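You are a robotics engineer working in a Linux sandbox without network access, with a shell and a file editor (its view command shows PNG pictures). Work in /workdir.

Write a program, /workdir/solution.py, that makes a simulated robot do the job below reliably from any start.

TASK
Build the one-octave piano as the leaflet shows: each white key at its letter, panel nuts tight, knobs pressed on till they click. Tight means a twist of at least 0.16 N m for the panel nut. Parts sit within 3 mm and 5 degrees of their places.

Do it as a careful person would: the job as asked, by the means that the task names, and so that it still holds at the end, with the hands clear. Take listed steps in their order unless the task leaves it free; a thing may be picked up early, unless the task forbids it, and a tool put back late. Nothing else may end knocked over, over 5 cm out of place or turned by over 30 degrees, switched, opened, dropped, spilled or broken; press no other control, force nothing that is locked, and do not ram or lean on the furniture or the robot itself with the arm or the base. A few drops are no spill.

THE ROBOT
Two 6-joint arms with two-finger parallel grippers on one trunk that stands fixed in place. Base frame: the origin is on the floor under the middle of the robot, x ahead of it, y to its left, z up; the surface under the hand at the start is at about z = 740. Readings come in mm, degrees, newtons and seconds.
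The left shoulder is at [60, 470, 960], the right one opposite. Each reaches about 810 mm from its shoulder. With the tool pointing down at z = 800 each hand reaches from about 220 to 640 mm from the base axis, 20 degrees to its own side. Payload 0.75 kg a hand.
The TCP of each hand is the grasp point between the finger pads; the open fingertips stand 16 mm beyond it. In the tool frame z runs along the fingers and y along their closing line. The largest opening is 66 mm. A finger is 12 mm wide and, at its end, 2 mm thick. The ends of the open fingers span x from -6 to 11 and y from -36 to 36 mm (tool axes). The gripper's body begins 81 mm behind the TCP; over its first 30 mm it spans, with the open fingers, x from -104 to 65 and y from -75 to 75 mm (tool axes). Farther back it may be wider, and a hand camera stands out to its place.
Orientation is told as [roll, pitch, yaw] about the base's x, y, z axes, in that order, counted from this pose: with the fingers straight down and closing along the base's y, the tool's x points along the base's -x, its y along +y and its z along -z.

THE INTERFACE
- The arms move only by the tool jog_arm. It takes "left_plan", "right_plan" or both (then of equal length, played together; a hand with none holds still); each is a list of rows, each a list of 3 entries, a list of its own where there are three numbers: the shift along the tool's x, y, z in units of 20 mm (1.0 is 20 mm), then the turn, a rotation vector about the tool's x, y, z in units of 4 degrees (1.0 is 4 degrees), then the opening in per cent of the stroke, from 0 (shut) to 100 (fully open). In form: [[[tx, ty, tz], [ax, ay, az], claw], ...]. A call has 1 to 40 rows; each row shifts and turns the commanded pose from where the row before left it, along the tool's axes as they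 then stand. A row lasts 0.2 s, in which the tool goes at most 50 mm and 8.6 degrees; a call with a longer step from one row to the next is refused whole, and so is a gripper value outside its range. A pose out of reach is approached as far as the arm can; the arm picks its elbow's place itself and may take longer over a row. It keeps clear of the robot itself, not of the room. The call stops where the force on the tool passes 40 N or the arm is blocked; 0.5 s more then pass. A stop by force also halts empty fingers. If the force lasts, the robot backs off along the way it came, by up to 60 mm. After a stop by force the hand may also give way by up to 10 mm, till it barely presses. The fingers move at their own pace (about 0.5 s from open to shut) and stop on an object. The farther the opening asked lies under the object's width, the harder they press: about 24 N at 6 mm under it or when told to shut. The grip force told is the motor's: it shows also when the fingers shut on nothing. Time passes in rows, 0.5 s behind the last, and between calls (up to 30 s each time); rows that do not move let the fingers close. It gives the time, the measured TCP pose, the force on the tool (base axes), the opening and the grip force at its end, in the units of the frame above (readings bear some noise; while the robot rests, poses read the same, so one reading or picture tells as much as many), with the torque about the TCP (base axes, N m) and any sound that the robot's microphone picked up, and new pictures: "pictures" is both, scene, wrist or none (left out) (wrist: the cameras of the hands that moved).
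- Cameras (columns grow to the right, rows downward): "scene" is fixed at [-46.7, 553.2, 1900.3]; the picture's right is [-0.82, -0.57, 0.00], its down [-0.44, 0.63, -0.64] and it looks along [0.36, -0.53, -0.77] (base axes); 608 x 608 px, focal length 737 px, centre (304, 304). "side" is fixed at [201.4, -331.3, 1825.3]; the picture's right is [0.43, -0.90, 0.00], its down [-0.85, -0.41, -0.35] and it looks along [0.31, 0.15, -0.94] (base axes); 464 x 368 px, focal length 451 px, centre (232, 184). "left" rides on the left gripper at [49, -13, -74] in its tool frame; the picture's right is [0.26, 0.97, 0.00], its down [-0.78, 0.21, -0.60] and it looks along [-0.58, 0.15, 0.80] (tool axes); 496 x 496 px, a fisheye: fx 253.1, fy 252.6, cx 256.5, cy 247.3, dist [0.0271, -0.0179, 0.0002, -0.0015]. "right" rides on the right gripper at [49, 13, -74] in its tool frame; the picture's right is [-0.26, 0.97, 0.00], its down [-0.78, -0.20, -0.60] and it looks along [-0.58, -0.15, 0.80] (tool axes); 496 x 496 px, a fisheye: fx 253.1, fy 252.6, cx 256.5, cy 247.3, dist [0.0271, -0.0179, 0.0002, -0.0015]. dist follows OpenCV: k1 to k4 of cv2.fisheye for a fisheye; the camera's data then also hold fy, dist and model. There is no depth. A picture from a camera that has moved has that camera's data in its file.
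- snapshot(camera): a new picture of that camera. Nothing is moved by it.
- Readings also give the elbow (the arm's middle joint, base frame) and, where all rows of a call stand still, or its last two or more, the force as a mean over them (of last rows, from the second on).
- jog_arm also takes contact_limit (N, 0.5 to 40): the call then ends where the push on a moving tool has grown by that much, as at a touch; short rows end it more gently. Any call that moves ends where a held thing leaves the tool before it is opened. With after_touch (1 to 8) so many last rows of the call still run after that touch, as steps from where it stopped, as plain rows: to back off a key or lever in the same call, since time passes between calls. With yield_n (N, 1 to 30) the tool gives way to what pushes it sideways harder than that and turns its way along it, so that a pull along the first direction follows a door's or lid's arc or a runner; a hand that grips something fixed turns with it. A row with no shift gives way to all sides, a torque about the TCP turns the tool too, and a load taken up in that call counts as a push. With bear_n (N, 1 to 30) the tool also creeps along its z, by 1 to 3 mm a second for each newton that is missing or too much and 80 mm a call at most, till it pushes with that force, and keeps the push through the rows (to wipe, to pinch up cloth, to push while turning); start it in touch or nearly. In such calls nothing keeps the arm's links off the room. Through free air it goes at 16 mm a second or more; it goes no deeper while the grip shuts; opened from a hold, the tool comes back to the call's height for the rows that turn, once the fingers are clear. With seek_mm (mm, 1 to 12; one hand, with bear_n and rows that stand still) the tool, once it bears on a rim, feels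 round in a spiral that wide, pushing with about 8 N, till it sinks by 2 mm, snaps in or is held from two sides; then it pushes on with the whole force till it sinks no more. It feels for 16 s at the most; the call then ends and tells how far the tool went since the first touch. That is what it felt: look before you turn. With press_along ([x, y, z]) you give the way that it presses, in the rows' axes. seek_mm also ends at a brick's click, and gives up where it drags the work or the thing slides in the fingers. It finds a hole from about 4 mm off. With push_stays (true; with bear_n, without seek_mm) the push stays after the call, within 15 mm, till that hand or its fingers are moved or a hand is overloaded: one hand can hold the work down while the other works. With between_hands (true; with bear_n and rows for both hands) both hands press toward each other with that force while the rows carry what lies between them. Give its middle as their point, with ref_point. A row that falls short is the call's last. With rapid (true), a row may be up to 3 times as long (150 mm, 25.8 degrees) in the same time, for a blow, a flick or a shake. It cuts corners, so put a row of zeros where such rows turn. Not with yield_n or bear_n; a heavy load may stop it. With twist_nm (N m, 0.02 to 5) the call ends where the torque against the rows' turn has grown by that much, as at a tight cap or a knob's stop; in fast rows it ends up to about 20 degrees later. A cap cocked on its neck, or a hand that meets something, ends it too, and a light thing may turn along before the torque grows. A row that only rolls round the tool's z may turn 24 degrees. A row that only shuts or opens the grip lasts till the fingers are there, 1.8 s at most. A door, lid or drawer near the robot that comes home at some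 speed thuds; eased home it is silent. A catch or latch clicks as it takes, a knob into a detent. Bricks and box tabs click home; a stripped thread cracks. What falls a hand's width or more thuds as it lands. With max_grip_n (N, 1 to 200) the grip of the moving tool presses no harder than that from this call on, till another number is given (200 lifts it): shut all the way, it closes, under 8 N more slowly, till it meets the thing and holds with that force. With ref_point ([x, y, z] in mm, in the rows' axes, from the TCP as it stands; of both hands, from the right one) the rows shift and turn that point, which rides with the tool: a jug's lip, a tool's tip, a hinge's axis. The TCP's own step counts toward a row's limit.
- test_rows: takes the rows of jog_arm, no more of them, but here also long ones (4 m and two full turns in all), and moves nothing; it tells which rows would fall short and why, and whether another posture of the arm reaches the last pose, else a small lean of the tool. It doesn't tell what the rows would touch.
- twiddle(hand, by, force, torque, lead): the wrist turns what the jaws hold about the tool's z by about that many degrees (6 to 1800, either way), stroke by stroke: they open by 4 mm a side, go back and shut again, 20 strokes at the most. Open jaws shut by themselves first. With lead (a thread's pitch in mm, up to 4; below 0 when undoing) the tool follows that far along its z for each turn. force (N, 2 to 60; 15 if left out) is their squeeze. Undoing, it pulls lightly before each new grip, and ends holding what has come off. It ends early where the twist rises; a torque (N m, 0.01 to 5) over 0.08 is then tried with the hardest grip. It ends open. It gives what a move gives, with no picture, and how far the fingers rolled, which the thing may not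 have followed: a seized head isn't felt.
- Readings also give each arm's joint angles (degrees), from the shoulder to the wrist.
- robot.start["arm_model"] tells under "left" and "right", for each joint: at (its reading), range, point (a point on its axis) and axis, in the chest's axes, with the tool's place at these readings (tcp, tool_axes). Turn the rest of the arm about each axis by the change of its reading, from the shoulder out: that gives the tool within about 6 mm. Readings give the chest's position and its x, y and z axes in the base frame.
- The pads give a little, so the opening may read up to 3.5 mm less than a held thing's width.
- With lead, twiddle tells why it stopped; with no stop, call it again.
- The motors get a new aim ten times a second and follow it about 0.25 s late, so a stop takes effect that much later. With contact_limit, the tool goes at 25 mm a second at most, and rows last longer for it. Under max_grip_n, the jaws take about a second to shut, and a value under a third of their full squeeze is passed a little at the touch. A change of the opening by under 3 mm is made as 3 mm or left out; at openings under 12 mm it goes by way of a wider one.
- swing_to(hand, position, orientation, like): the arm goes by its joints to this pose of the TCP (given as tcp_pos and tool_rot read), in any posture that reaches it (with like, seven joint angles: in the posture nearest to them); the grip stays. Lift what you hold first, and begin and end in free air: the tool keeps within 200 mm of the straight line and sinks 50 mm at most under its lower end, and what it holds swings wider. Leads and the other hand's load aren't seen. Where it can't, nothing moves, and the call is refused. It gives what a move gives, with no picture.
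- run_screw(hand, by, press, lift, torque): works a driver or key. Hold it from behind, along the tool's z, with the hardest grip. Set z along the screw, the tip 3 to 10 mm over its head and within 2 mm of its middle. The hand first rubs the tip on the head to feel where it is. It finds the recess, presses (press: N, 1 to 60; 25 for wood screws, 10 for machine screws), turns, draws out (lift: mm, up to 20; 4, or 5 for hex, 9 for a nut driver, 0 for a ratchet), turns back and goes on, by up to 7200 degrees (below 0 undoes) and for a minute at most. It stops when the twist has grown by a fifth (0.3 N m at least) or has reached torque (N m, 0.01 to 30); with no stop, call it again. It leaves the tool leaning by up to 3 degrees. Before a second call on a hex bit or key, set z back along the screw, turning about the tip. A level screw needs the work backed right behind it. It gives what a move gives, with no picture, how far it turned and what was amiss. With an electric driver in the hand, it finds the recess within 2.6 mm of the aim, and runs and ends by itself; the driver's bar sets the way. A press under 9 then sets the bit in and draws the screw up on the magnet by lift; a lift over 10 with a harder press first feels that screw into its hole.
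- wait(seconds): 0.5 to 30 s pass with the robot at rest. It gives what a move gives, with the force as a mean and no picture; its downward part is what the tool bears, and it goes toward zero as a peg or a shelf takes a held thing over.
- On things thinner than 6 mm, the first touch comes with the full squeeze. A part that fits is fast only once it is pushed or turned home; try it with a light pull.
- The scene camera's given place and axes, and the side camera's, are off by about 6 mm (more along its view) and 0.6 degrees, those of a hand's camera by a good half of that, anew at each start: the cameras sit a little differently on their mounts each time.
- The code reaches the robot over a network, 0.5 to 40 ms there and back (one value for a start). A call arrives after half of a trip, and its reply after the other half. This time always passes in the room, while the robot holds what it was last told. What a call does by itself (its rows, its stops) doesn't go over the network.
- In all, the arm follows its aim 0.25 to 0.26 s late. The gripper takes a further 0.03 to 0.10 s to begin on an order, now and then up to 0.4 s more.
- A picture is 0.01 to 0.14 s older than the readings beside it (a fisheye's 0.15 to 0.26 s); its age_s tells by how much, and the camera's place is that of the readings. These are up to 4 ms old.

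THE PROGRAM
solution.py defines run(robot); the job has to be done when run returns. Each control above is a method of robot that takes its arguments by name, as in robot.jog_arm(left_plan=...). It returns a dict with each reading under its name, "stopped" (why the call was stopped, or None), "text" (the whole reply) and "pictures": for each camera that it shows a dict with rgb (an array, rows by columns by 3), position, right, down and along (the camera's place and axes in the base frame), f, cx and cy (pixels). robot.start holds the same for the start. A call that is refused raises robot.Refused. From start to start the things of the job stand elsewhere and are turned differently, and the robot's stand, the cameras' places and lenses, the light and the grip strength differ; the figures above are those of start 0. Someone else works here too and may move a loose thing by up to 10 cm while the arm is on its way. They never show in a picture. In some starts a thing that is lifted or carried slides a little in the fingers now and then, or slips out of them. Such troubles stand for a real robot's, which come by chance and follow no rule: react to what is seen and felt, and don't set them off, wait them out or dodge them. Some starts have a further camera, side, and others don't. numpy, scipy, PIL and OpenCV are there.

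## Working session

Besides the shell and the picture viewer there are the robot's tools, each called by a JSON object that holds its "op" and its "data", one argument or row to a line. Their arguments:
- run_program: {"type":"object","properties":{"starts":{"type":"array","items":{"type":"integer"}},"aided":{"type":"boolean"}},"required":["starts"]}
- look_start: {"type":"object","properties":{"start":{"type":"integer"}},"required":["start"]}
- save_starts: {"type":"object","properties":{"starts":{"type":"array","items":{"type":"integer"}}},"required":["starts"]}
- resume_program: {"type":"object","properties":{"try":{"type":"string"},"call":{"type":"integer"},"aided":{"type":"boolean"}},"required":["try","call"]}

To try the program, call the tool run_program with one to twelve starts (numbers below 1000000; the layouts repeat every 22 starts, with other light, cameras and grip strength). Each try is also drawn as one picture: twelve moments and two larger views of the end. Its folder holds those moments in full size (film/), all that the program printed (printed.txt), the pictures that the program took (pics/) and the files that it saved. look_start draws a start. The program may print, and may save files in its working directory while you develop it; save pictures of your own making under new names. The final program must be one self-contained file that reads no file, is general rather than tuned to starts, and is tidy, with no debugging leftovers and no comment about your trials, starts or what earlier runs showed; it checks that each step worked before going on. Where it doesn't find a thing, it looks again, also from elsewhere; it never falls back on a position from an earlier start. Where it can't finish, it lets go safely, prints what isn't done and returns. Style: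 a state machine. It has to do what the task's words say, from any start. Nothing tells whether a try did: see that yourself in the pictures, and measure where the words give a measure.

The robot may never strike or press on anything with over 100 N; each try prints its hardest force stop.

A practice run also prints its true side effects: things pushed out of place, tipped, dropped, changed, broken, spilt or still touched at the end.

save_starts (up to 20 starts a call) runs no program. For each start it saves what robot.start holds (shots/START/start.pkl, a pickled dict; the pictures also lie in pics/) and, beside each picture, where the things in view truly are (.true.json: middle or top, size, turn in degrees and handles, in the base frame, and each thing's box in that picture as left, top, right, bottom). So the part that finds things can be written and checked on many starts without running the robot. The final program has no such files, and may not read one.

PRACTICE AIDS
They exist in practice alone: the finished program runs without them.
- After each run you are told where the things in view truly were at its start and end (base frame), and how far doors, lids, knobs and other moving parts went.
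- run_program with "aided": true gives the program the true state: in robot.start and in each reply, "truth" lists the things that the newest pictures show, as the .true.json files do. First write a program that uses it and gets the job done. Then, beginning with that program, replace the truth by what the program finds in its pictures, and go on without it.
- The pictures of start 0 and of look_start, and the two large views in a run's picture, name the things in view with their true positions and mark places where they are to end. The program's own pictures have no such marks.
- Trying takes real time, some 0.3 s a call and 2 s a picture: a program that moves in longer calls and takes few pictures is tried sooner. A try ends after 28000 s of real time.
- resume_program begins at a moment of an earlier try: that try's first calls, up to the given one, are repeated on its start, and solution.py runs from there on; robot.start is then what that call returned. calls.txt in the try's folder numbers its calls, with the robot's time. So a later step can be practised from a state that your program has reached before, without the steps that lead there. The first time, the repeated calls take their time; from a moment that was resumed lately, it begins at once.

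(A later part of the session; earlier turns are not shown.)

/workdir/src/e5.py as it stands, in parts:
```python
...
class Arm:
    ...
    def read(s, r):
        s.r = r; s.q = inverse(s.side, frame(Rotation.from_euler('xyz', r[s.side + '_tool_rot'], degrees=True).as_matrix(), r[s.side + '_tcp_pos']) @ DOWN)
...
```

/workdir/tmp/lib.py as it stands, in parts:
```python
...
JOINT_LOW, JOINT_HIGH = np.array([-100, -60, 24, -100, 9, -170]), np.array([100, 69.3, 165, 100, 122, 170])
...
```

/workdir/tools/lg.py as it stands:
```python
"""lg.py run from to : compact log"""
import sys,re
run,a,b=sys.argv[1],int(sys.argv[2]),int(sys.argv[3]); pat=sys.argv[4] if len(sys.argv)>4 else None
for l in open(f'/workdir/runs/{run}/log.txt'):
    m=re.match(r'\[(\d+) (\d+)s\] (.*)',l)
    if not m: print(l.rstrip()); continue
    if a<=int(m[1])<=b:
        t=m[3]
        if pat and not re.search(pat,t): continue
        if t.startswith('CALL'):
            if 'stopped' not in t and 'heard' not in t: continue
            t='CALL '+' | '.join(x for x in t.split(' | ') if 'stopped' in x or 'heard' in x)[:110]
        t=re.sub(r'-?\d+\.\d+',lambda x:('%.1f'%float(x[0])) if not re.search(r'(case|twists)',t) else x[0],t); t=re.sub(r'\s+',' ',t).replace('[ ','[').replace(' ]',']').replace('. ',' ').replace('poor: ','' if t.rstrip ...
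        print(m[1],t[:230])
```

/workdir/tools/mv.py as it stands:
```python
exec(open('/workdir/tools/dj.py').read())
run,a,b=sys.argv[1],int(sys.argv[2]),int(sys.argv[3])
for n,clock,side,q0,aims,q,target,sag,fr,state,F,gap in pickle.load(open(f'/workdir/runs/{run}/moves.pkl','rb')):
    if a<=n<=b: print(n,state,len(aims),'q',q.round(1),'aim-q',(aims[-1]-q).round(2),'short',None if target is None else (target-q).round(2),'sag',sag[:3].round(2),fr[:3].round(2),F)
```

```bash
cd /workdir; cat lib/15_kit.py; cat tools/dj.py tools/v.py
```

```text
# ---------------------------------------------------------------- the kit
# Every part has its origin in the middle of its underside, x toward the high notes and y toward the rear.

def arc(x, y, a, b, start, stop, n):
    return [(x + a * math.cos(t), y + b * math.sin(t)) for t in np.radians(np.linspace(start, stop, n + 1))]


def segments(paths, x=0.0, y=0.0, scale=1.0):
    return [(x + scale * a[0], y + scale * a[1], x + scale * b[0], y + scale * b[1])
            for path in paths for a, b in zip(path, path[1:])]


GLYPHS = dict(C=[arc(0.2, 0, 5.1, 5.7, 35, 325, 10)],
              D=[[(-4.6, 5.7), (-4.6, -5.7), *arc(-0.5, 0, 5.6, 5.7, -90, 90, 6), (-4.6, 5.7)]],
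              E=[[(5.2, 5.7), (-4.4, 5.7), (-4.4, -5.7), (5.2, -5.7)], [(-4.4, 0), (3.9, 0)]],
              F=[[(5, 5.7), (-3.4, 5.7), (-3.4, -5.7)], [(-3.4, -0.7), (4.8, -0.7)]],
              G=[[*arc(0.1, 0, 5.3, 5.7, 38, 315, 10), (5, -3.6), (5, -0.6), (0.8, -0.6)]],
              A=[[(-5.1, -5.8), (-0.7, 5.7), (0.7, 5.7), (5.1, -5.8)], [(-3.5, -2.3), (3.5, -2.3)]],
              B=[[(-4.7, 5.7), (-4.7, -5.7), *arc(1.7, -2.7, 3.3, 3, -90, 90, 4), (-4.7, 0.3)],
                 [*arc(1.4, 3, 3, 2.7, -90, 90, 4), (-4.7, 5.7)]])
LETTERS = 'CDEFGABC'
LETTER_X = 23.6 * (np.arange(8) - 3.5)
PIN_X = np.r_[-94.4 + 14.16 * (np.arange(5) + 0.5), -23.6 + 94.4 / 7 * (np.arange(7) + 0.5), 77.88]
WHITE_PINS, BLACK_PINS = (0, 2, 4, 5, 7, 9, 11, 12), (1, 3, 6, 8, 10)
SHAFT_X = dict(red=-50.1, yellow=0.0, green=50.1)
FLOOR_Z, RAIL_Z, DECK_Z, POST_Z = 12.0, 21.5, 47.0, 66.0
KEY_HEIGHT, PANEL_HEIGHT = 12.5, 8.0
SHAFT_Y, STUD_X, STUD_Y, KEY_Z = 67.9, 107.0, 52.0, 20.35
KEY_PINS = ((45.3, 34.0), (-5.7, 28.5))


def case_shape():
    boxes = [(-118, 118, -82, 82, 3, FLOOR_Z, 'navy'), (-97, 97, -82, -77.8, FLOOR_Z, 18.1, 'navy'),
             (-97, 97, 76, 82, FLOOR_Z, DECK_Z, 'navy'), (-97, 97, 37.8, 52.9, FLOOR_Z, RAIL_Z, 'felt')]
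    posts = []
    for side, x in ((-1, (-118, -97)), (1, (97, 118))):
        boxes += [(*x, -82, 21.8, FLOOR_Z, 27.9, 'wood'), (*x, 21.8, 82, FLOOR_Z, DECK_Z, 'wood')]
        posts += [(side * STUD_X, STUD_Y, 2.5, DECK_Z, POST_Z, 'steel'), (side * 70, -44.3, 2.4, FLOOR_Z, 18.2, 'white')]
    for x in SHAFT_X.values():
        boxes.append((x - 6.4, x + 6.4, SHAFT_Y - 6.4, SHAFT_Y + 6.4, FLOOR_Z, 41, 'pot'))
        posts.append((x, SHAFT_Y, 2.95, 41, POST_Z, 'shaft'))
    letters = [(segments(GLYPHS[c], x, -62.2, 0.975), 2.8, FLOOR_Z, 'white') for c, x in zip(LETTERS, LETTER_X)]
    return Shape(boxes, posts, letters)


def white_shape(i):
    x, h = PIN_X[WHITE_PINS[i]] - LETTER_X[i], KEY_HEIGHT
    half = 6.5 if i < 3 else 6.3
    body = [(-11.3, 11.3, -64, -24.9, 0, h, 'ivory'), (x - half, x + half, -24.9, 64, 0, h, 'ivory')]
    if i == 7:
        body = [(-11.3, 11.3, -64, 64, 0, h, 'ivory')]
    return Shape(body + [(x - 5.3, x + 5.3, 38.8, 51.8, h, 24.6, 'lead'), (x - 2.5, x + 2.5, 54.3, 59.3, h, h + 0.02, 'socket')],
                 [], [(segments(GLYPHS[LETTERS[i]], 0, -51, 0.93), 1.7, h, 'ink')])


def black_shape():
    return Shape([(-5.85, 5.85, -44, 44, 0, KEY_HEIGHT, 'black'), (-4.75, 4.75, -43.4, 7, KEY_HEIGHT, 23, 'black'),
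                  (-5.3, 5.3, 18.4, 31.4, KEY_HEIGHT, 24.6, 'lead')])


def board_shape():
    return Shape([(-94, 94, -19.5, 19.5, 0, 1.5, 'pcb'), (-92.5, 92.5, 2.7, 15.1, 1.5, 9.5, 'rubber')],
                 [(x, -11.4, 2.85, 1.5, 1.52, 'table') for x in (-70, 70)])


def panel_shape():
    h = PANEL_HEIGHT
    holes = [(x, -1, 3.5, h, h + 0.02, 'hole') for x in (-STUD_X, STUD_X)]
    holes += [(x, 15, 3.75, h, h + 0.02, 'hole') for x in SHAFT_X.values()]
    rings = [(segments([arc(x, 15, 11.25, 11.25, 0, 360, 20)]), 2.5, h, paint) for paint, x in SHAFT_X.items()]
    return Shape([(-118, 118, -29, 29, 0, h, 'navy')], holes, rings)


def nut_shape():
    return Shape([], [(0, 0, 11.4, 2.9, 13.35, 'brass'), (0, 0, 3.3, 13.35, 13.37, 'socket'), (0, 0, 6, 0, 2.9, 'brass')], pitch=2)


def knob_shape(paint):
    return Shape([], [(0, 0, 9.35, 0, 14.6, paint), (0, 0, 8.1, 14.6, 16.6, paint)], pitch=2)


class Part:
    """A piece of the kit, its seat in the case, and its sockets: each with how high above the seat it meets its pin."""

    def __init__(self, name, kind, shape, seat=None, sockets=()):
        self.name, self.kind, self.shape, self.seat = name, kind, shape, seat
        self.sockets, self.meets = np.reshape(sockets, (-1, 3)) * (1, 1, 0), np.reshape(sockets, (-1, 3))[:, 2]


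def key(name, kind, shape, x, y, pin_x):
    return Part(name, kind, shape, shift(x, y, KEY_Z), [(pin_x - x, pin_y - y, top - KEY_Z) for pin_y, top in KEY_PINS])


def cap(name, kind, shape, x, y):
    return Part(name, kind, shape, shift(x, y, DECK_Z + PANEL_HEIGHT), [(0, 0, POST_Z - DECK_Z - PANEL_HEIGHT)])


WHITE_NAMES = ('key C', 'key D', 'key E', 'key F', 'key G', 'key A', 'key B', 'wide key C')
CASE = Part('case', 'case', case_shape())
BOARD = Part('contact board', 'board', board_shape(), shift(0, -32.9, 10.8), [(x, -11.4, 7.4) for x in (-70, 70)])
WHITES = [key(name, 'white', white_shape(i), LETTER_X[i], -11.5, PIN_X[WHITE_PINS[i]]) for i, name in enumerate(WHITE_NAMES)]
BLACKS = [key(f'black key {n}', 'black', black_shape(), PIN_X[i], 8.5, PIN_X[i]) for n, i in enumerate(BLACK_PINS, 1)]
PANEL = Part('top panel', 'panel', panel_shape(), shift(0, 53, DECK_Z), [(x, -1, POST_Z - DECK_Z) for x in (-STUD_X, STUD_X)])
NUTS = [cap(f'{name} nut', 'nut', nut_shape(), x, STUD_Y) for name, x in (('left', -STUD_X), ('right', STUD_X))]
KNOBS = [cap(f'{paint} knob', paint, knob_shape(paint), x, SHAFT_Y) for paint, x in SHAFT_X.items()]
LEAFLET = [BOARD, *WHITES, *BLACKS, PANEL, *NUTS, *KNOBS]
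BATTEN_HEIGHT = 14.0
BATTENS = Shape([(x - 6, x + 6, -25, 25, -BATTEN_HEIGHT, 0, 'wood') for x in (-75, 75)] + [(-69, 69, -8, 8, -BATTEN_HEIGHT, -9, 'wood')])
PINS = Shape([], [(x, y, 1.7, FLOOR_Z, top, 'steel') for x in PIN_X for y, top in KEY_PINS])
WALL = Shape([(-500, 500, -200, 0, 0, 500, 'white')], pitch=500)
LEAFLET_STAND = Shape([(0.45 * z, 250, -270, 270, z, z + 40, 'white') for z in range(40, 280, 40)], pitch=500)


@functools.cache
def assembled(parts):
    """The case with these parts in their seats, as one shape."""
    boxes, posts, strokes = (list(solids) for solids in CASE.shape.recipe)
    for part in parts:
        x, y, z = part.seat[:3, 3]
        boxes += [(*np.add(b[:6], (x, x, y, y, z, z)), b[6]) for b in part.shape.recipe[0]]
        posts += [(*np.add(p[:5], (x, y, 0, z, z)), p[5]) for p in part.shape.recipe[1]]
        strokes += [(np.add(s[0], (x, y, x, y)), s[1], s[2] + z, s[3]) for s in part.shape.recipe[2]]
    return Shape(boxes, posts, strokes)


def tail_x(part):
    """How far the tail of a white key lies beside its middle."""
    return part.shape.boxes[-1, 0].mean() if part.kind == 'white' else 0.0


exec(open('/workdir/tools/dl.py').read())
exec(open('/workdir/src/dev.py').read().split('class _Robot')[0])
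def job(path): return _load(glob.glob('/workdir/runs/'+path+'*')[0],None)[0]
def lastjob(run): return _load(sorted(glob.glob(f'/workdir/runs/{run}/state/*'),key=os.path.getmtime)[-1],None)[0]
def look(run,name):
    w,hand,data,free,focus=_load(glob.glob(f'/workdir/runs/{run}/look/*{name}*')[0],None); v=View(data); v.free=np.unpackbits(free)[:v.free.size].reshape(v.free.shape); return w,hand,v,focus
exec(open('/workdir/tools/dj.py').read())
# v.py run name[:x0,y0,x1,y1] ...   (plain and overlay)
run=sys.argv[1]; ims=[]; mode=os.environ.get('M','po'); S=float(os.environ.get('S',1))
for a in sys.argv[2:]:
    n,_,b=a.partition(':'); w,hand,v,f=look(run,n); box=eval(b) if b else None
    if 'o' in mode: w.look(hand,v,f)
    if 'p' in mode: ims.append(draw(v,[],S,box,mask=False))
    if 'o' in mode: ims.append(draw(v,w.others(hand),S,box))
montage(ims,'/workdir/tmp/a.png',max(1,int(1500//ims[0].shape[1])))
```

```bash
cd /workdir; python tools/mv.py 026_start3 570 606
```

```text
570 CHECK 3 q [38.2 51.8 51.5  0.  75.1 36.4] aim-q [-0.17 -2.43 -0.65  0.12 -0.07 -0.34] short [-0.09 -0.28  0.26  0.09 -0.26 -0.23] sag [-0.   -1.26 -0.51] [0.11 0.89 0.4 ] [0.6, 1.5, -2.8]
571 PICK 36 q [ -3.7  59.9  44.5  15.3  62.4 139. ] aim-q [ 0.14 -0.94  0.59  0.37 -0.54 -0.55] short [ 0.14 -0.55  0.67  0.29 -0.41 -0.38] sag [-0.   -1.31 -0.46] [0.11 0.91 0.38] [-2.4, 0.8, 2.2]
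572 PICK 6 q [ -2.9  58.6  50.3  14.3  55.8 137.2] aim-q [ 0.06 -0.43 -0.39  0.11 -0.06 -0.01] short [ 0.06  0.1  -0.25 -0.01  0.16  0.25] sag [-0.   -1.4  -0.36] [0.11 0.87 0.43] [0.9, -0.2, 1.4]
573 PICK 2 q [ -3.   60.3  48.8  15.   56.3 137. ] aim-q [-0.18 -0.44 -0.87  0.21  0.18 -0.22] short [-0.07  0.06 -0.09  0.06  0.09 -0.02] sag [-0.   -1.39 -0.36] [0.11 0.88 0.43] [-8.5, 0.5, 1.5]
574 PICK 2 q [ -3.3  62.   47.   16.   57.2 136.5] aim-q [-0.08 -0.48 -0.67 -0.02  0.06  0.01] short [ 0.07 -0.01  0.16 -0.2  -0.08  0.22] sag [-0.03 -1.36 -0.39] [0.12 0.89 0.44] [-6.6, 0.0, 2.2]
575 PICK 2 q [ -3.5  63.4  45.3  16.1  58.2 136.8] aim-q [-0.15 -0.59 -0.56  0.35  0.05 -0.28] short [-0.03 -0.11  0.2   0.27 -0.05 -0.32] sag [-0.01 -1.36 -0.34] [0.11 0.89 0.42] [-9.8, 1.1, 1.0]
577 PICK 3 q [ -3.5  62.7  45.7  16.   58.9 137.1] aim-q [-0.01 -2.54 -0.16  0.01  0.28  0.06] short [ 0.01 -0.27 -0.27  0.01  0.2  -0.  ] sag [-0.02 -1.4  -0.27] [0.11 0.87 0.39] [10.1, -0.1, -4.0]
578 SET_DOWN 6 q [ -3.4  59.5  45.2  15.4  62.7 138. ] aim-q [-0.04 -2.41 -0.51  0.04 -0.19  0.2 ] short [-0.03 -0.14  0.15  0.03 -0.27  0.14] sag [-0.02 -1.4  -0.27] [0.11 0.87 0.39] [0.0, 0.5, -3.2]
581 SET_DOWN 59 q [ 14.9  40.   86.1 -22.7  50.9 -94.9] aim-q [-0.33 -1.04  0.69  0.18 -1.08 -2.73] short [-0.32 -0.52  0.62  0.17 -0.91 -2.79] sag [-0.02 -1.4  -0.27] [0.11 0.87 0.39] [-0.1, -0.4, 1.7]
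582 SET_DOWN 2 q [ 15.7  40.7  87.9 -27.   48.1 -90.2] aim-q [-0.1  -0.95  0.93 -0.38 -1.4  -2.15] short [-0.2  -0.3   0.81 -0.43 -1.1  -2.08] sag [-0.02 -1.49 -0.27] [0.11 0.84 0.39] [1.5, 0.1, 1.2]
583 SET_DOWN 2 q [ 15.4  41.6  87.8 -26.4  47.6 -90.4] aim-q [-0.4  -0.82  0.59 -0.01 -1.21 -2.97] short [-0.21  0.02  0.19 -0.11 -0.76 -2.66] sag [-0.1  -1.61 -0.1 ] [0.09 0.78 0.5 ] [-1.0, -0.1, 1.7]
584 SET_DOWN 2 q [ 15.2  42.9  86.3 -25.6  47.8 -91.5] aim-q [-0.52 -0.98  0.33  0.18 -1.32 -2.93] short [-0.29 -0.15  0.94  0.1  -0.87 -2.57] sag [-0.12 -1.61 -0.1 ] [0.11 0.78 0.51] [-5.1, -2.1, 1.1]
585 SET_DOWN 2 q [ 15.1  43.4  86.2 -24.9  47.9 -91.9] aim-q [-0.57 -0.95  0.94 -0.07 -1.46 -3.02] short [-0.3  -0.04  0.62 -0.19 -1.01 -2.62] sag [-0.12 -1.67 -0.1 ] [0.15 0.76 0.42] [-1.4, -1.2, 1.1]
587 SET_DOWN 4 q [ 15.1  41.9  86.3 -24.1  50.  -90.8] aim-q [-0.16 -2.53  0.02  0.09 -0.8  -2.67] short [-0.04 -0.11 -0.04 -0.02 -0.65 -2.28] sag [-0.12 -1.67 -0.1 ] [0.15 0.76 0.42] [1.6, 0.2, -4.3]
588 PICK 9 q [   2.5   46.6   65.     6.2   72.2 -121.7] aim-q [-0.07 -0.11 -1.53  0.07  1.13 -2.58] short [ 0.2   0.8  -1.01 -0.05  1.29 -2.19] sag [-0.12 -1.67 -0.1 ] [0.15 0.76 0.42] [-7.6, 0.0, -0.1]
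589 PICK 6 q [   3.7   46.3   69.6    4.2   66.4 -121.9] aim-q [-0.16 -0.15 -1.11  0.01  0.61 -2.47] short [-0.08  0.61 -1.37  0.02  0.95 -2.16] sag [-0.08 -1.56 -0.2 ] [0.14 0.8  0.47] [-2.9, -0.5, 1.6]
590 PICK 2 q [   3.4   47.9   68.3    4.7   66.5 -122.3] aim-q [-0.31 -0.08 -1.55  0.38  0.93 -2.78] short [-0.08  0.53 -0.82  0.28  0.92 -2.39] sag [-0.08 -1.46 -0.31] [0.14 0.85 0.42] [-6.7, -0.6, 1.3]
591 PICK 2 q [   3.    49.5   67.3    5.9   66.7 -122.8] aim-q [-0.17  0.12 -1.86 -0.06  1.34 -2.73] short [ 0.1   0.42 -0.77 -0.29  1.03 -2.34] sag [-0.12 -1.23 -0.56] [0.15 0.94 0.53] [-3.2, -0.6, 1.6]
592 PICK 2 q [   2.8   50.9   65.8    6.4   67.4 -123.6] aim-q [-0.19  0.04 -1.73 -0.08  1.34 -2.45] short [ 0.03  0.13 -0.35 -0.16  0.89 -2.06] sag [-0.09 -1.09 -0.77] [0.14 1.   0.62] [-4.4, -0.2, 1.5]
593 PICK 6 q [   3.5   46.9   68.5    4.3   67.4 -122. ] aim-q [ 0.16 -1.99 -0.5  -0.25  0.56 -2.47] short [ 0.11  0.09 -0.33 -0.1   0.18 -2.08] sag [-0.08 -1.05 -0.8 ] [0.13 1.02 0.62] [9.4, 0.8, -2.2]
594 PICK 2 q [   3.2   48.4   67.5    5.1   67.2 -122.6] aim-q [-0.06  0.01 -1.59 -0.13  0.79 -2.5 ] short [ 0.15  0.04 -0.17 -0.14  0.34 -2.11] sag [-0.08 -1.05 -0.8 ] [0.13 1.02 0.62] [-7.1, -0.6, 1.0]
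595 PICK 2 q [   3.1   50.1   66.4    5.4   67.2 -123. ] aim-q [-0.16 -0.17 -1.44  0.16  1.02 -2.6 ] short [-0.03 -0.17 -0.01  0.23  0.58 -2.2 ] sag [-0.02 -1.04 -0.8 ] [0.11 1.03 0.62] [-6.9, -0.1, 0.7]
596 PICK 2 q [   2.8   51.    65.8    6.4   67.3 -123.6] aim-q [-0.13  0.09 -1.9  -0.17  1.52 -2.48] short [-0.    0.14 -0.48 -0.16  1.07 -2.09] sag [-0.02 -1.07 -0.8 ] [0.11 1.02 0.62] [-6.4, -0.1, 1.1]
597 PICK 6 q [   3.4   47.    68.4    4.3   67.4 -122. ] aim-q [ 0.21 -2.03 -0.53 -0.24  0.66 -2.48] short [ 0.13  0.03 -0.35 -0.04  0.23 -2.09] sag [-0.02 -1.01 -0.8 ] [0.11 1.04 0.62] [5.7, 0.5, -3.2]
598 PICK 2 q [   3.3   48.5   67.4    4.9   67.3 -122.5] aim-q [-0.11  0.03 -1.58 -0.07  0.81 -2.6 ] short [ 0.02  0.01 -0.16  0.02  0.36 -2.2 ] sag [-0.02 -1.01 -0.8 ] [0.11 1.04 0.62] [-6.7, -0.3, 1.2]
599 PICK 2 q [   3.1   49.8   66.9    5.3   67.1 -122.7] aim-q [-0.2   0.15 -1.96  0.19  1.22 -2.84] short [-0.07  0.12 -0.53  0.27  0.77 -2.45] sag [-0.02 -1.01 -0.8 ] [0.11 1.04 0.62] [-6.2, 0.3, 1.0]
600 PICK 2 q [   2.9   50.8   66.3    6.2   67.2 -123.4] aim-q [-0.21  0.42 -2.38  0.07  1.72 -2.68] short [-0.05  0.33 -0.95  0.02  1.28 -2.29] sag [-0.04 -0.97 -0.8 ] [0.12 1.06 0.62] [-7.0, -0.2, 0.5]
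602 PICK 3 q [   2.8   49.9   65.9    6.4   67.8 -121.3] aim-q [-0.03 -1.94 -1.48 -0.17  1.12 -2.27] short [ 0.02  0.03 -0.06 -0.06  0.67 -2.17] sag [-0.06 -0.87 -0.8 ] [0.12 1.1  0.62] [0.4, -0.3, -2.6]
603 FIT 32 q [37.1 51.2 56.7 -4.7 70.6 39.1] aim-q [ 0.26 -3.29  5.03 -0.03 -2.64 -1.89] short [ 0.32 -3.52  5.21  0.1  -2.8  -1.79] sag [-0.06 -0.87 -0.8 ] [0.12 1.1  0.62] [-2.4, -2.1, 1.9]
604 FIT 2 q [37.  50.3 59.2 -4.4 67.1 39.2] aim-q [ 0.3  -5.05  4.83  0.24 -2.33 -2.29] short [ 0.23 -3.02  4.9   0.18 -2.38 -1.94] sag [-0.06 -0.98 -0.7 ] [0.12 1.06 0.62] [7.9, 7.4, -2.1]
605 FIT 2 q [36.7 50.3 58.4 -3.8 67.4 38.7] aim-q [ 0.2  -4.45  4.85  0.46 -2.22 -2.43] short [ 0.27 -2.06  4.67  0.29 -2.02 -2.04] sag [ 0.04 -1.23 -0.44] [0.16 1.16 0.62] [3.4, 4.0, -1.5]
606 FIT 2 q [35.6 50.3 57.3  0.  68.3 36.5] aim-q [ 0.11 -3.8   4.97  0.36 -2.32 -2.53] short [ 0.24 -1.26  4.68  0.13 -2.02 -2.13] sag [ 0.04 -1.33 -0.34] [0.16 1.21 0.62] [3.6, 3.3, 1.0]
```

```bash
cd /workdir; ls runs/026_start3 | head; grep -n -E '^ ?(578|579|580|581|582)\b' runs/026_start3/calls.txt | cut -c1-600; python tools/lg.py 026_start3 575 604 | cut -c1-200; python - <<'E'
exec(open('/workdir/tools/dj.py').read())
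for n,clock,side,q0,aims,q,target,sag,fr,state,F,gap in pickle.load(open('/workdir/runs/026_start3/moves.pkl','rb')):
    if n==581: print(clock, q0); print(aims.round(1)[::3])
    if n in (578,582): print(clock)
E
```

```text
calls.txt
film
film.png
log.txt
look
moves.pkl
pics
printed.txt
solution.py
state
578:578 1075.8 s jog_arm
579:579 1076.5 s swing_to
580:580 1085.1 s jog_arm
581:581 1089.8 s jog_arm
582:582 1091.2 s jog_arm
575  down [-0.1 0.5 0.3]
577 SET_DOWN black key 2 
581 look 0581_136 r 0.2s jump 0.3 case 0.58/53 black key 2 0.57/102 
581  in hand [0.2 -1 -0.3 0.6 -0.3 0.0] to seat [290.9 54.9 10.0 1.0 0.2 122.9]
587 PICK black key 2 right tip [0 0 14.9] lean 5 head -90 span 10 open 22 
588 look 0588_137 r 0.2s jump 0.8 case 0.63/808 black key 2 0.44/93 
592  down [0.8 -1.4 0.4]
596  down [0.7 -1.4 0.9]
600  down [0.0 -0.2 1.4]
602 FIT black key 2 
603 look 0603_138 r 0.3s jump 0.3 case 0.74/1107 black key 2 0.52/66 poor:black key 1 0.14/87
603  in hand [-0.1 -0.1 -2.6 -0.9 0.8 0.1] to seat [-0.8 8.1 24.2 0.7 -1.9 -2.3]
604  h 25.6 [-1.0 9.6 -5.0 -3.1 9.6 -4.8] [7.9 7.4 -2.1] 10.8
1075.8
1089.8 [ -3.47  59.54  45.12  15.45  62.78 137.88]
[[ -3.5  57.1  45.4  15.7  62.2 138.2]
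 [ -4.5  60.8  40.9  19.1  68.4 122. ]
 [ -5.   64.1  34.2  21.   76.3 107.8]
 [ -5.   70.4  21.6  21.5  87.2  95.5]
 [ -4.6  75.5  11.4  21.2  97.1  83.5]
 [ -3.8  75.5  11.4  20.  101.7  69.9]
 [ -2.7  75.4  11.4  17.7 105.7  56.3]
 [ -1.3  75.2  11.4  14.6 109.1  42.7]
 [  0.3  75.1  11.4  10.7 111.6  28.9]
 [  2.1  74.9  11.4   6.3 113.2  14.9]
 [  4.   74.7  11.4   1.6 113.7   0.9]
 [  6.   74.4  11.4  -3.  112.9 -13.1]
 [  7.9  74.1  11.4  -7.4 111.4 -26.9]
 [  9.8  64.2  31.4 -10.7  99.3 -38.3]
 [ 11.4  56.6  46.5 -13.8  88.8 -49.1]
 [ 12.8  50.8  58.  -16.6  79.5 -59.9]
 [ 13.9  45.8  68.  -19.1  70.6 -70.7]
 [ 14.6  41.4  76.7 -21.   61.9 -81.9]
 [ 14.7  37.5  84.4 -22.1  53.4 -94. ]
 [ 14.6  38.8  86.9 -22.5  49.9 -97.6]]
1091.2
```

```bash
cd /workdir; grep swing runs/026_start3/calls.txt | awk '{printf $1" "}'; echo; python - <<'E'
exec(open('/workdir/tools/dj.py').read())
import glob
for run in sorted(glob.glob('/workdir/runs/026_start*')):
    out=[]
    for n,clock,side,q0,aims,q,target,sag,fr,state,F,gap in pickle.load(open(run+'/moves.pkl','rb')):
        lo=(aims-JOINT_LOW).min(0); hi=(JOINT_HIGH-aims).min(0)
        if aims[:,2].min()<19 or aims[:,1].max()>70.3 or aims[:,4].max()>125 or np.abs(aims[:,5]).max()>170: out.append('%d:%s e%.0f s%.1f p%.0f r%.0f'%(n,state[:4],aims[:,2].min(),aims[:,1].max(),aims[:,4].max(),np.abs(aims[:,5]).max()))
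    print(run[-8:],out)
E
python tools/mv.py 026_start3 640 668 | cut -c1-170
```

```text
1 2 39 86 123 139 171 196 242 323 397 424 469 505 539 579 648 737 790 850 910 974 1038 1098 1158 
6_start0 []
_start10 ['599:SET_ e11 s76.2 p121 r130']
_start12 []
_start15 ['58:FIT e25 s70.5 p79 r128', '59:FIT e25 s70.6 p79 r129', '60:FIT e25 s70.8 p79 r128', '61:FIT e18 s71.5 p85 r131']
_start17 ['282:FIT e12 s70.4 p107 r135', '348:PICK e12 s75.5 p108 r132', '363:RECO e11 s71.9 p96 r95', '390:FIT e12 s69.3 p107 r153']
_start18 []
6_start2 []
6_start3 ['497:SET_ e12 s76.1 p120 r131', '581:SET_ e11 s75.5 p114 r138']
6_start4 []
6_start6 ['339:SET_ e12 s74.9 p110 r131', '650:SET_ e12 s74.7 p107 r135']
6_start7 ['206:PICK e12 s70.8 p101 r102', '613:SET_ e12 s77.0 p122 r118']
6_start9 []
640 FIT 2 q [36.  50.3 58.  -0.3 67.9 36.5] aim-q [ 0.32 -3.38  4.97  0.49 -2.31 -2.5 ] short [ 0.14 -1.94  4.44  0.09 -1.87 -2.1 ] sag [ 0.12 -1.7  -0.1 ] [0.14 1.28 0.6
641 FIT 2 q [35.5 50.4 57.2  0.5 68.3 36. ] aim-q [ 0.34 -3.89  4.54  0.34 -1.81 -2.46] short [ 0.36 -0.92  4.02 -0.06 -1.36 -2.07] sag [ 0.12 -1.7  -0.1 ] [0.14 1.28 0.6
642 FIT 2 q [35.7 50.6 56.3  0.9 69.1 35.8] aim-q [ 0.35 -3.51  5.13  0.21 -2.5  -2.47] short [ 0.12 -0.53  4.61 -0.17 -2.05 -2.08] sag [ 0.12 -1.7  -0.1 ] [0.11 1.28 0.6
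643 FIT 1 q [35.7 50.6 56.3  0.9 69.  35.8] aim-q [ 0.36 -3.44  5.2  -0.08 -2.64 -2.46] short [ 0.12 -0.46  4.68 -0.18 -2.19 -2.07] sag [ 0.12 -1.7  -0.1 ] [0.11 1.28 0.6
644 FIT 1 q [35.6 50.7 56.3  0.9 68.9 35.7] aim-q [ 0.37 -3.33  5.2  -0.09 -2.74 -2.34] short [ 0.14 -0.36  4.67 -0.19 -2.3  -1.95] sag [ 0.12 -1.7  -0.1 ] [0.11 1.28 0.6
645 FIT 5 q [36.4 48.3 60.5 -2.  66.2 37.6] aim-q [ 0.52 -5.01  4.65  0.29 -2.12 -2.05] short [ 0.29 -2.03  4.13  0.19 -1.67 -1.94] sag [ 0.12 -1.7  -0.1 ] [0.11 1.28 0.6
646 RECOVER 6 q [36.4 48.4 53.7 -2.3 71.4 39.4] aim-q [ 0.16 -4.89  4.57  0.75 -2.1  -2.4 ] short [ 0.04 -1.91  5.3   0.4  -1.94 -2.01] sag [ 0.12 -1.7  -0.1 ] [0.11 1.28
647 SET_DOWN 1 q [36.2 50.7 48.2 -2.3 73.8 40.8] aim-q [ 0.34 -3.95  5.42  0.16 -2.65 -1.64] short [ 0.22 -2.25  5.52 -0.08 -2.35 -1.39] sag [ 0.12 -1.7  -0.1 ] [0.11 1.2
649 SET_DOWN 18 q [13.4 37.3 86.4  1.3 54.1 25.8] aim-q [ 0.05 -0.37 -0.33  0.   -0.02  0.02] short [-0.07  0.05 -0.85 -0.21  0.43  0.23] sag [ 0.12 -1.7  -0.1 ] [0.11 1.
650 SET_DOWN 2 q [14.2 37.5 88.4 -1.1 49.9 28.2] aim-q [ 0.08 -0.37 -0.18 -0.12  0.03 -0.09] short [-0.15  0.04 -0.55 -0.22  0.37  0.02] sag [ 0.12 -1.69 -0.2 ] [0.11 1.2
651 SET_DOWN 2 q [14.  39.  87.1 -0.3 50.  27.3] aim-q [-0.22 -0.41 -0.81  0.17  0.17 -0.32] short [-0.18 -0.01  0.1  -0.12  0.18  0.07] sag [ 0.06 -1.67 -0.44] [0.09 1.2
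652 SET_DOWN 2 q [13.6 40.  86.5  0.5 50.3 26.5] aim-q [-0.25 -0.19 -0.99  0.17  0.24 -0.26] short [-0.13  0.21 -0.12 -0.06  0.16  0.09] sag [-0.   -1.68 -0.4 ] [0.12 1.2
653 SET_DOWN 2 q [13.6 40.9 85.9  0.6 50.6 26.4] aim-q [-0.41 -0.34 -0.75  0.45 -0.04 -0.51] short [-0.23 -0.01  0.17  0.24 -0.19 -0.2 ] sag [-0.04 -1.61 -0.44] [0.13 1.2
655 SET_DOWN 4 q [13.5 38.4 85.5  1.  52.1 25.8] aim-q [-0.04 -1.93 -0.79  0.03  0.44 -0.1 ] short [ 0.    0.96  0.13 -0.09  0.29  0.15] sag [-0.04 -1.61 -0.44] [0.13 1.2
656 PICK 3 q [13.9 35.4 84.7 -0.8 56.2 27.4] aim-q [ 0.12 -2.01 -0.58 -0.06 -0.    0.06] short [ 0.03  0.88  0.33 -0.03 -0.15  0.13] sag [-0.04 -1.61 -0.44] [0.13 1.28 0.
657 PICK 6 q [15.  36.8 88.5 -3.8 50.5 30. ] aim-q [-0.06 -0.12 -0.34  0.1  -0.06  0.17] short [-0.03  0.09 -0.45  0.11  0.04  0.17] sag [-0.03 -1.39 -0.31] [0.14 1.18 0.
658 PICK 2 q [14.7 38.4 87.6 -2.7 50.3 29.1] aim-q [-0.17 -0.28 -0.94  0.13 -0.05 -0.09] short [-0.   -0.1  -0.16 -0.07  0.04  0.17] sag [-0.03 -1.37 -0.39] [0.14 1.18 0.
659 PICK 2 q [14.4 39.8 86.5 -1.9 50.3 28.4] aim-q [-0.14 -0.32 -0.69  0.1   0.05 -0.02] short [ 0.03 -0.08  0.18 -0.07  0.01  0.14] sag [-0.03 -1.41 -0.45] [0.14 1.17 0.
660 PICK 2 q [14.3 40.7 86.2 -1.1 50.4 27.8] aim-q [-0.3  -0.14 -1.11  0.15  0.35 -0.17] short [-0.14  0.14 -0.32  0.02  0.27 -0.08] sag [-0.02 -1.43 -0.39] [0.13 1.16 0.
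662 PICK 3 q [14.2 39.3 85.3 -0.7 52.1 27.7] aim-q [-0.06 -2.19 -0.36 -0.02 -0.34 -0.05] short [ 0.01  0.38  0.56 -0.14 -0.53  0.08] sag [-0.06 -1.39 -0.49] [0.15 1.17 0.
663 FIT 19 q [37.7 47.  63.4 -4.5 66.4 37.5] aim-q [-0.24 -0.35 -0.05 -0.3  -0.28  0.21] short [-0.18 -0.13 -0.   -0.23 -0.26  0.13] sag [-0.06 -1.39 -0.49] [0.15 1.17 0.
664 FIT 2 q [ 40.1  47.9  64.1 -12.2  65.5  41.4] aim-q [-0.04 -0.48  0.1  -0.31 -0.41  0.18] short [-0.13 -0.22  0.16 -0.18 -0.32  0.06] sag [-0.06 -1.42 -0.49] [0.15 1.
665 FIT 2 q [ 39.6  48.4  63.5 -11.7  65.4  40.7] aim-q [-0.19 -0.28 -1.03  0.15  0.29 -0.12] short [ 0.05  0.11 -0.14  0.09  0.24 -0.02] sag [-0.12 -1.51 -0.42] [0.13 1.
666 FIT 2 q [ 39.4  49.3  62.4 -10.8  66.3  39.7] aim-q [-0.22 -0.   -1.26  0.12  0.44  0.15] short [ 0.01  0.33 -0.32  0.03  0.32  0.26] sag [-0.1  -1.48 -0.47] [0.12 1.
667 FIT 2 q [ 39.4  49.7  61.7 -10.5  66.5  39.7] aim-q [-0.33  0.28 -1.13  0.1   0.32  0.31] short [-0.11  0.47 -0.04 -0.    0.1   0.12] sag [-0.1  -1.37 -0.56] [0.12 1.
668 FIT 1 q [ 39.3  49.9  61.7 -10.6  66.4  39.6] aim-q [-0.23  0.2  -0.51 -0.05 -0.04  0.39] short [-0.02  0.4   0.06  0.07  0.03  0.19] sag [-0.1  -1.37 -0.56] [0.12 1.
```

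```bash
cd /workdir; python tools/lg.py 026_start3 655 736 | cut -c1-170
```

```text
655 PICK black key 2 right tip [0 0 14.9] lean 5 head -90 span 10 open 22 
656 look 0656_159 r 0.2s jump 0.2 case 0.60/494 black key 2 0.46/94 
660  down [1.1 0.8 0.1]
662 FIT black key 2 
663 look 0663_160 r 0.7s jump 0.4 case 0.76/1099 black key 2 0.63/74 poor:black key 1 0.24/80
663  in hand [-0.3 0.8 -2.5 -6.8 4.7 2.4] to seat [-3.7 -3.6 32.1 -2.0 5.2 -1.5]
664  h 25.6 [-0.9 -1.9 -1.9 -0.9 -1.9 -1.5] [1.2 1.1 0.7] 10.1
665  h 20.6 [0.3 0.8 0.6 0.3 0.8 0.4] [-5.4 -5.1 0.5] 10.1
665 look 0665_161 r 0.3s jump 0.2 case 0.73/1104 black key 2 0.54/74 poor:black key 1 0.18/77
665  in hand [-0.3 0.8 -2.6 -6.9 4.5 2.4] to seat [0.2 0.7 20.8 1.6 0.1 0.0]
666  h 15.6 [-0.4 0.4 1.9 -0.1 0.4 1.7] [-5.6 -5.1 2.3] 10.1
667  h 11.6 [-2.1 0.7 4.7 -1.9 0.7 4.3] [-4.5 -5.5 5.8] 10.1
668  h 10.1 [-1.1 1.5 4.5 -0.9 1.5 4.1] [-3.8 -2.3 6.4] 10.1
669  h 8.6 [-1.4 1.7 5.7 -1.3 1.8 5.2] [1.9 2.2 11.2] 10.1
669 look 0669_162 r 0.6s jump 0.1 case 0.67/1026 black key 2 0.57/70 poor:key D 0.32/81,black key 1 0.19/77
669  in hand [1.1 1.6 -4.5 -9.6 4.5 1.2] to seat [-3.0 -0.2 15.4 0.4 2.8 1.8]
669  sockets [-4.2 -0.2 15.7 -2.6 -0.2 15.3]
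670 look 0670_163 r 0.4s jump 0.1 case 0.67/1154 black key 2 0.42/72 poor:key D 0.34/98,black key 1 0.27/83
670  in hand [1.2 1.6 -4.3 -9.6 4.2 1.1] to seat [1.4 0.4 30.7 3.5 -0.5 -0.3]
671  h 25.6 [-0.7 0.7 1.4 -0.8 0.7 1.2] [-6.4 -4.9 1.5] 10.1
672  h 20.6 [-1.1 -0.0 -0.2 -1.1 -0.0 -0.4] [-2.6 -2.7 1.3] 10.1
672 look 0672_164 r 0.3s jump 0.1 case 0.66/1069 black key 2 0.45/73 poor:key D 0.25/90,black key 1 0.31/73
672  in hand [1.1 1.5 -4.1 -9.6 3.9 1.1] to seat [-1.0 0.0 19.8 1.7 -0.2 0.1]
673  h 15.6 [-1.6 -1.3 0.6 -1.8 -1.3 0.4] [-6.3 -3.4 3.6] 10.1
674  h 11.6 [-3.8 0.1 3.4 -3.7 0.1 3.3] [-7.5 -4.6 4.9] 10.1
675  h 10.1 [-4.0 -2.2 -0.3 -3.6 -2.2 -0.1] [1.7 3.7 4.3] 10.1
676  h 8.6 [-4.2 -2.1 0.9 -3.9 -2.1 1.0] [3.6 4.8 2.7] 10.1
676 look 0676_165 r 0.3s jump 0.1 case 0.69/954 black key 2 0.53/66 poor:key D 0.26/67,black key 1 0.26/60
676  in hand [1.1 1.5 -4.2 -9.6 3.8 1.1] to seat [-3.9 -1.9 9.7 0.1 0.1 0.3]
676  sockets [-4.2 -1.9 9.8 -3.8 -1.9 9.7]
677  h 7.2 [-4.4 -1.7 1.7 -4.2 -1.7 1.6] [-1.3 0.4 2.5] 10.1
678  h 5.8 [-4.0 -1.7 1.0 -4.0 -1.7 0.7] [2.3 3.6 3.8] 10.1
679  h 4.4 [-4.2 -1.6 2.1 -4.2 -1.6 1.9] [-4.5 -1.1 1.3] 10.1
680  h 3.0 [-4.0 -1.2 2.4 -4.0 -1.2 2.3] [-7 -4.1 5.1] 10.1
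680 look 0680_166 r 0.5s jump 0.1 case 0.67/917 black key 2 0.50/68 poor:key D 0.17/66,black key 1 0.18/60
680  in hand [0.8 0.8 -3.3 -10.8 2.9 1.2] to seat [-3.4 -0.6 4.5 1.1 1.5 -0.0]
680  sockets [-3.4 -0.6 5.2 -3.4 -0.6 4.3]
682 CHECK black key 2 
684 look 0684_167 r 0.4s jump 0.3 case 0.69/1511 black key 2 0.50/118 poor:black key 1 0.22/84
684  seated [0.3 -0.5 2.0 1.3 -0.1 0.4] 0.5/118
684 PICK black key 2 right tip [0 0 14.9] lean 5 head -90 span 10 open 22 
685 look 0685_168 r 0.6s jump 0.2 case 0.69/1516 black key 2 0.48/95 poor:black key 1 0.26/92
689  down [0.4 -0.6 0.5]
691 FIT black key 2 
692 look 0692_169 r 0.6s jump 0.1 case 0.74/1151 black key 2 0.63/67 poor:black key 1 0.22/81
692  in hand [1.2 1.2 -3.5 -3.4 0.6 0.1] to seat [-2.9 -3.6 33.5 2.6 2.7 0.6]
693  h 25.6 [0.1 -0.1 -0.6 0.3 -0.1 -0.4] [-5.6 -4.3 0.5] 10.1
694  h 20.6 [0.2 -0.5 0.1 0.1 -0.5 0.2] [-5.9 -5.6 0.5] 10.1
694 look 0694_170 r 0.3s jump 0.1 case 0.73/1056 black key 2 0.48/67 poor:black key 1 0.20/80
694  in hand [1.3 1.3 -3.6 -3.3 0.9 0.2] to seat [0.1 -0.8 20.6 0.8 -0.1 -0.2]
695  h 15.6 [-0.6 0.6 3.3 -0.7 0.6 3.0] [-4.1 -3.3 2.6] 10.1
696  h 11.6 [-1.8 2.5 6.9 -2.0 2.5 6.3] [-3.8 -2 7.8] 10.1
697  h 10.1 [-1.9 1.5 4.8 -2.0 1.5 4.4] [-3.7 -2.2 9.5] 10.1
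698  h 8.6 [-1.9 1.6 6.3 -2 1.6 5.9] [-2.2 -0.1 10.3] 10.1
698 look 0698_171 r 0.6s jump 0.2 case 0.73/1002 black key 2 0.55/65 poor:black key 1 0.17/74
698  in hand [4.7 1.3 -5 -2.0 -3.4 1.1] to seat [-1.9 -0.8 15.5 4.8 -1.0 -1.0]
698  sockets [-1.2 -0.9 18.6 -2.1 -0.7 14.3]
699 look 0699_172 r 0.4s jump 0.1 case 0.73/1190 black key 2 0.41/64 poor:black key 1 0.24/89
699  in hand [4.7 1.4 -5.4 -1.8 -3.1 1.0] to seat [-1.2 1.2 34.6 3.2 -0.4 0.1]
700  h 25.6 [-0.5 -0.3 -0.7 -0.3 -0.3 -0.6] [-6.6 -5.7 -0.1] 10.1
701  h 20.6 [-0.6 1.0 -0.1 -0.7 1.0 -0.1] [-7.6 -5.1 1.] 10.1
701 look 0701_173 r 0.3s jump 0.1 case 0.75/1069 black key 2 0.39/64 poor:black key 1 0.22/68
701  in hand [4.6 1.4 -5.7 -1.7 -3.0 1.0] to seat [-0.7 1.1 20.7 1.2 -0.3 -0.0]
702  h 15.6 [-1.7 1.1 4.6 -1.7 1.1 4.4] [-6.9 -4.5 4.1] 10.1
703  h 11.6 [-1.9 0.3 5.1 -2.1 0.3 4.8] [-9.8 -4.9 9.4] 10.1
704  h 10.1 [-1.9 0.3 6.5 -2.1 0.3 6.2] [-0.7 1.5 14.8] 10.1
705  h 8.6 [-2.1 0.4 8.0 -2.3 0.4 7.7] [-2.6 1 15.3] 10.1
705 look 0705_174 r 0.5s jump 0.0 case 0.74/1003 black key 2 0.51/62 poor:black key 1 0.23/65
705  in hand [6.1 1.4 -5.8 -1.3 -5.6 1.1] to seat [-2.1 -0.4 16.4 3.1 -0.3 -0.2]
705  sockets [-1.9 -0.5 18.4 -2.2 -0.4 15.7]
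706 look 0706_175 r 0.4s jump 0.1 case 0.74/1181 black key 2 0.34/61 poor:black key 2 0.34/61,black key 1 0.23/80
706  in hand [6.4 1.4 -5.8 -1.2 -5.1 1.2] to seat [0.9 1.1 31.8 3.0 -0.4 -0.4]
707  h 25.6 [1.1 -1.1 -1.4 0.8 -1.1 -1.3] [-5 -3.1 1.6] 10.1
708  h 20.6 [-0.5 -1.1 1.4 -0.4 -1.1 1.4] [-8.2 -4.9 3.9] 10.1
708 look 0708_176 r 0.3s jump 0.2 case 0.75/1077 black key 2 0.34/63 poor:black key 2 0.34/63,black key 1 0.24/75
708  in hand [6.2 1.4 -6.0 -1.2 -5.3 1.1] to seat [0.1 -0.6 22.2 1.6 -0.1 0.1]
709  h 15.6 [-2 0.4 4.3 -1.9 0.4 4.0] [-9.4 -6.4 8.6] 10.1
710  h 11.6 [-2.3 0.5 8.1 -2.2 0.5 7.7] [-13.4 -7.1 14.3] 10.1
711  h 10.1 [-2.4 0.5 9.6 -2.4 0.5 9.1] [-8.1 -4.9 17.1] 10.1
712  h 8.6 [-2.9 -0.6 7.8 -2.9 -0.6 7.7] [-9.4 -5 17.4] 10.1
712 look 0712_177 r 0.5s jump 0.3 case 0.73/1024 black key 2 0.54/66 poor:black key 1 0.25/66
712  in hand [5.3 1.5 -6.7 -1.7 -5.1 1.7] to seat [-2.5 -0.0 17.3 0.0 0.7 -0.6]
712  sockets [-2.1 -0.0 17.3 -2.6 -0.0 17.2]
713 look 0713_178 r 0.5s jump 0.3 case 0.71/1134 black key 2 0.41/53 poor:black key 1 0.25/81
713  in hand [6.6 6.2 -7.0 -1.4 -7.0 2.7] to seat [-3.0 0.3 30.3 4.9 -1.0 -1.2]
714  h 25.6 [-5.2 0.1 6.0 -4.9 0.1 5.5] [-7.3 -4.3 9.8] 9.7
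715  h 20.6 [-2.5 -0.4 0 -2.5 -0.4 0.1] [-7.1 -3.5 5.5] 10.1
715 look 0715_179 r 0.5s jump 0.1 case 0.71/1109 black key 2 0.50/71 poor:black key 1 0.29/69
715  in hand [5.3 6.2 -7.5 3.1 -3.7 3.8] to seat [-1.8 -0 20.9 -2 -4.7 -1.2]
716  h 15.6 [-1.0 0.3 7.1 -1.0 0.3 6.8] [7.1 3.8 2.8] 10.1
717  h 11.6 [-1.1 1.4 9.3 -1.1 1.4 8.6] [-8.5 -5.9 17.] 10.1
718  h 10.1 [-1.3 1.6 10.7 -1.4 1.6 10.1] [-14 -8.4 21.2] 10.1
719  h 8.6 [-1.5 1.6 12.1 -1.6 1.6 11.6] [-9.2 -5.9 22.3] 10.1
719 look 0719_180 r 0.5s jump 0.2 case 0.71/1067 black key 2 0.61/61 
719  in hand [6.5 4.9 -6.9 0.9 -4.1 5.2] to seat [-1.5 0.1 19.7 0.9 2.7 -1.2]
719  sockets [-0.7 0.1 20.3 -1.8 0.1 19.5]
720 look 0720_181 r 0.5s jump 0.2 case 0.71/1146 black key 2 0.50/63 
720  in hand [5.4 5.6 -7.6 0.7 -2.7 7.4] to seat [-0.9 -0.6 27.2 1.2 -0.5 -2.2]
721  h 25.6 [-1.0 -1.8 -2.9 -0.8 -1.8 -2.8] [8.2 7.1 -1.9] 10.1
722  h 20.6 [-1.8 -0.1 -0.2 -1.4 -0.1 -0.3] [-8.1 -5.2 7.8] 10.1
722 look 0722_182 r 0.5s jump 0.2 case 0.69/1097 black key 2 0.53/69 
722  in hand [5.5 6.3 -8.7 -1.1 -4.3 9.0] to seat [-1.5 -0.2 21.1 2.8 1.9 -1.2]
723  h 15.6 [-2.4 0.7 5.7 -2.7 0.7 5.3] [-9.4 -5.5 13.1] 10.1
724  h 11.6 [-2.5 0.8 9.6 -2.8 0.8 9.1] [-12.2 -7.1 19.1] 10.1
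725  h 10.1 [-2.6 0.8 11.1 -2.9 0.8 10.6] [-10.7 -6.4 21.4] 10.1
726  h 8.6 [-2.9 0.5 12.4 -3.2 0.5 12.0] [-14.2 -8 23.4] 10.1
726 look 0726_183 r 0.3s jump 0.1 case 0.72/1131 black key 2 0.53/70 
726  in hand [5.5 6.2 -8.7 -1.0 -4.3 9.2] to seat [-1.9 0.3 20.8 0.3 0.3 -0.5]
726  sockets [-1.5 0.3 21.0 -2.0 0.3 20.7]
727 look 0727_184 r 0.6s jump 0.1 case 0.69/1168 black key 2 0.45/74 poor:key E 0.29/86
727  in hand [3.2 6.1 -9.5 -1.6 -0.5 12.3] to seat [-0.2 -1.0 26.2 -1.0 -0.4 -2.6]
728  h 25.6 [-0.9 -1.4 -0.2 -0.9 -1.4 -0.2] [7.4 6.3 0.4] 10.1
729  h 20.6 [-1.5 0.5 1.2 -1.1 0.5 0.8] [-6.6 -3.2 8.4] 10.1
729 look 0729_185 r 0.3s jump 0.4 case 0.69/1093 black key 2 0.44/65 poor:key D 0.35/65
729  in hand [3.2 6.0 -9.4 -1.6 -0.5 12.4] to seat [-2.0 0.1 20.9 1.6 -0.1 0.2]
730  h 15.6 [-1.9 1.6 5.6 -1.9 1.6 5.1] [-6.1 -2.4 14.3] 10.1
731  h 11.6 [-2.0 1.8 9.5 -2.1 1.8 8.8] [-10.9 -7.1 20.1] 10.1
732  h 10.1 [-2.3 1.8 11.0 -2.3 1.8 10.3] [-6.4 -3.5 22.] 10.1
733  h 8.6 [-2.4 1.8 12.5 -2.4 1.8 11.8] [-6.8 -2.9 23.] 10.1
733 look 0733_186 r 0.5s jump 0.2 case 0.71/1064 black key 2 0.46/47 
733  in hand [6.5 4.8 -12.0 -2.5 -4.1 12.9] to seat [-2.2 -0.5 23.1 4.3 1.6 -0.2]
733  sockets [-2.0 -0.6 25.9 -2.3 -0.5 22.1]
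734 look 0734_187 r 0.5s jump 0.1 case 0.71/1112 black key 2 0.59/50 
734  in hand [5.3 5.5 -10.9 -2.4 -4.7 13.7] to seat [-2.2 -0.1 22.9 3.6 -0.6 -0.4]
734  TROUBLE it does not go onto its pins
734 RECOVER black key 2 
735 look 0735_188 r 0.7s jump 0.1 case 0.71/1247 black key 2 0.50/81 
735  in hand [3.9 6.7 -8.1 -2.1 -3.9 13.9] to seat [-1.4 -1.4 39.5 2.5 -1.3 -0.8]
735 SET_DOWN black key 2 
```

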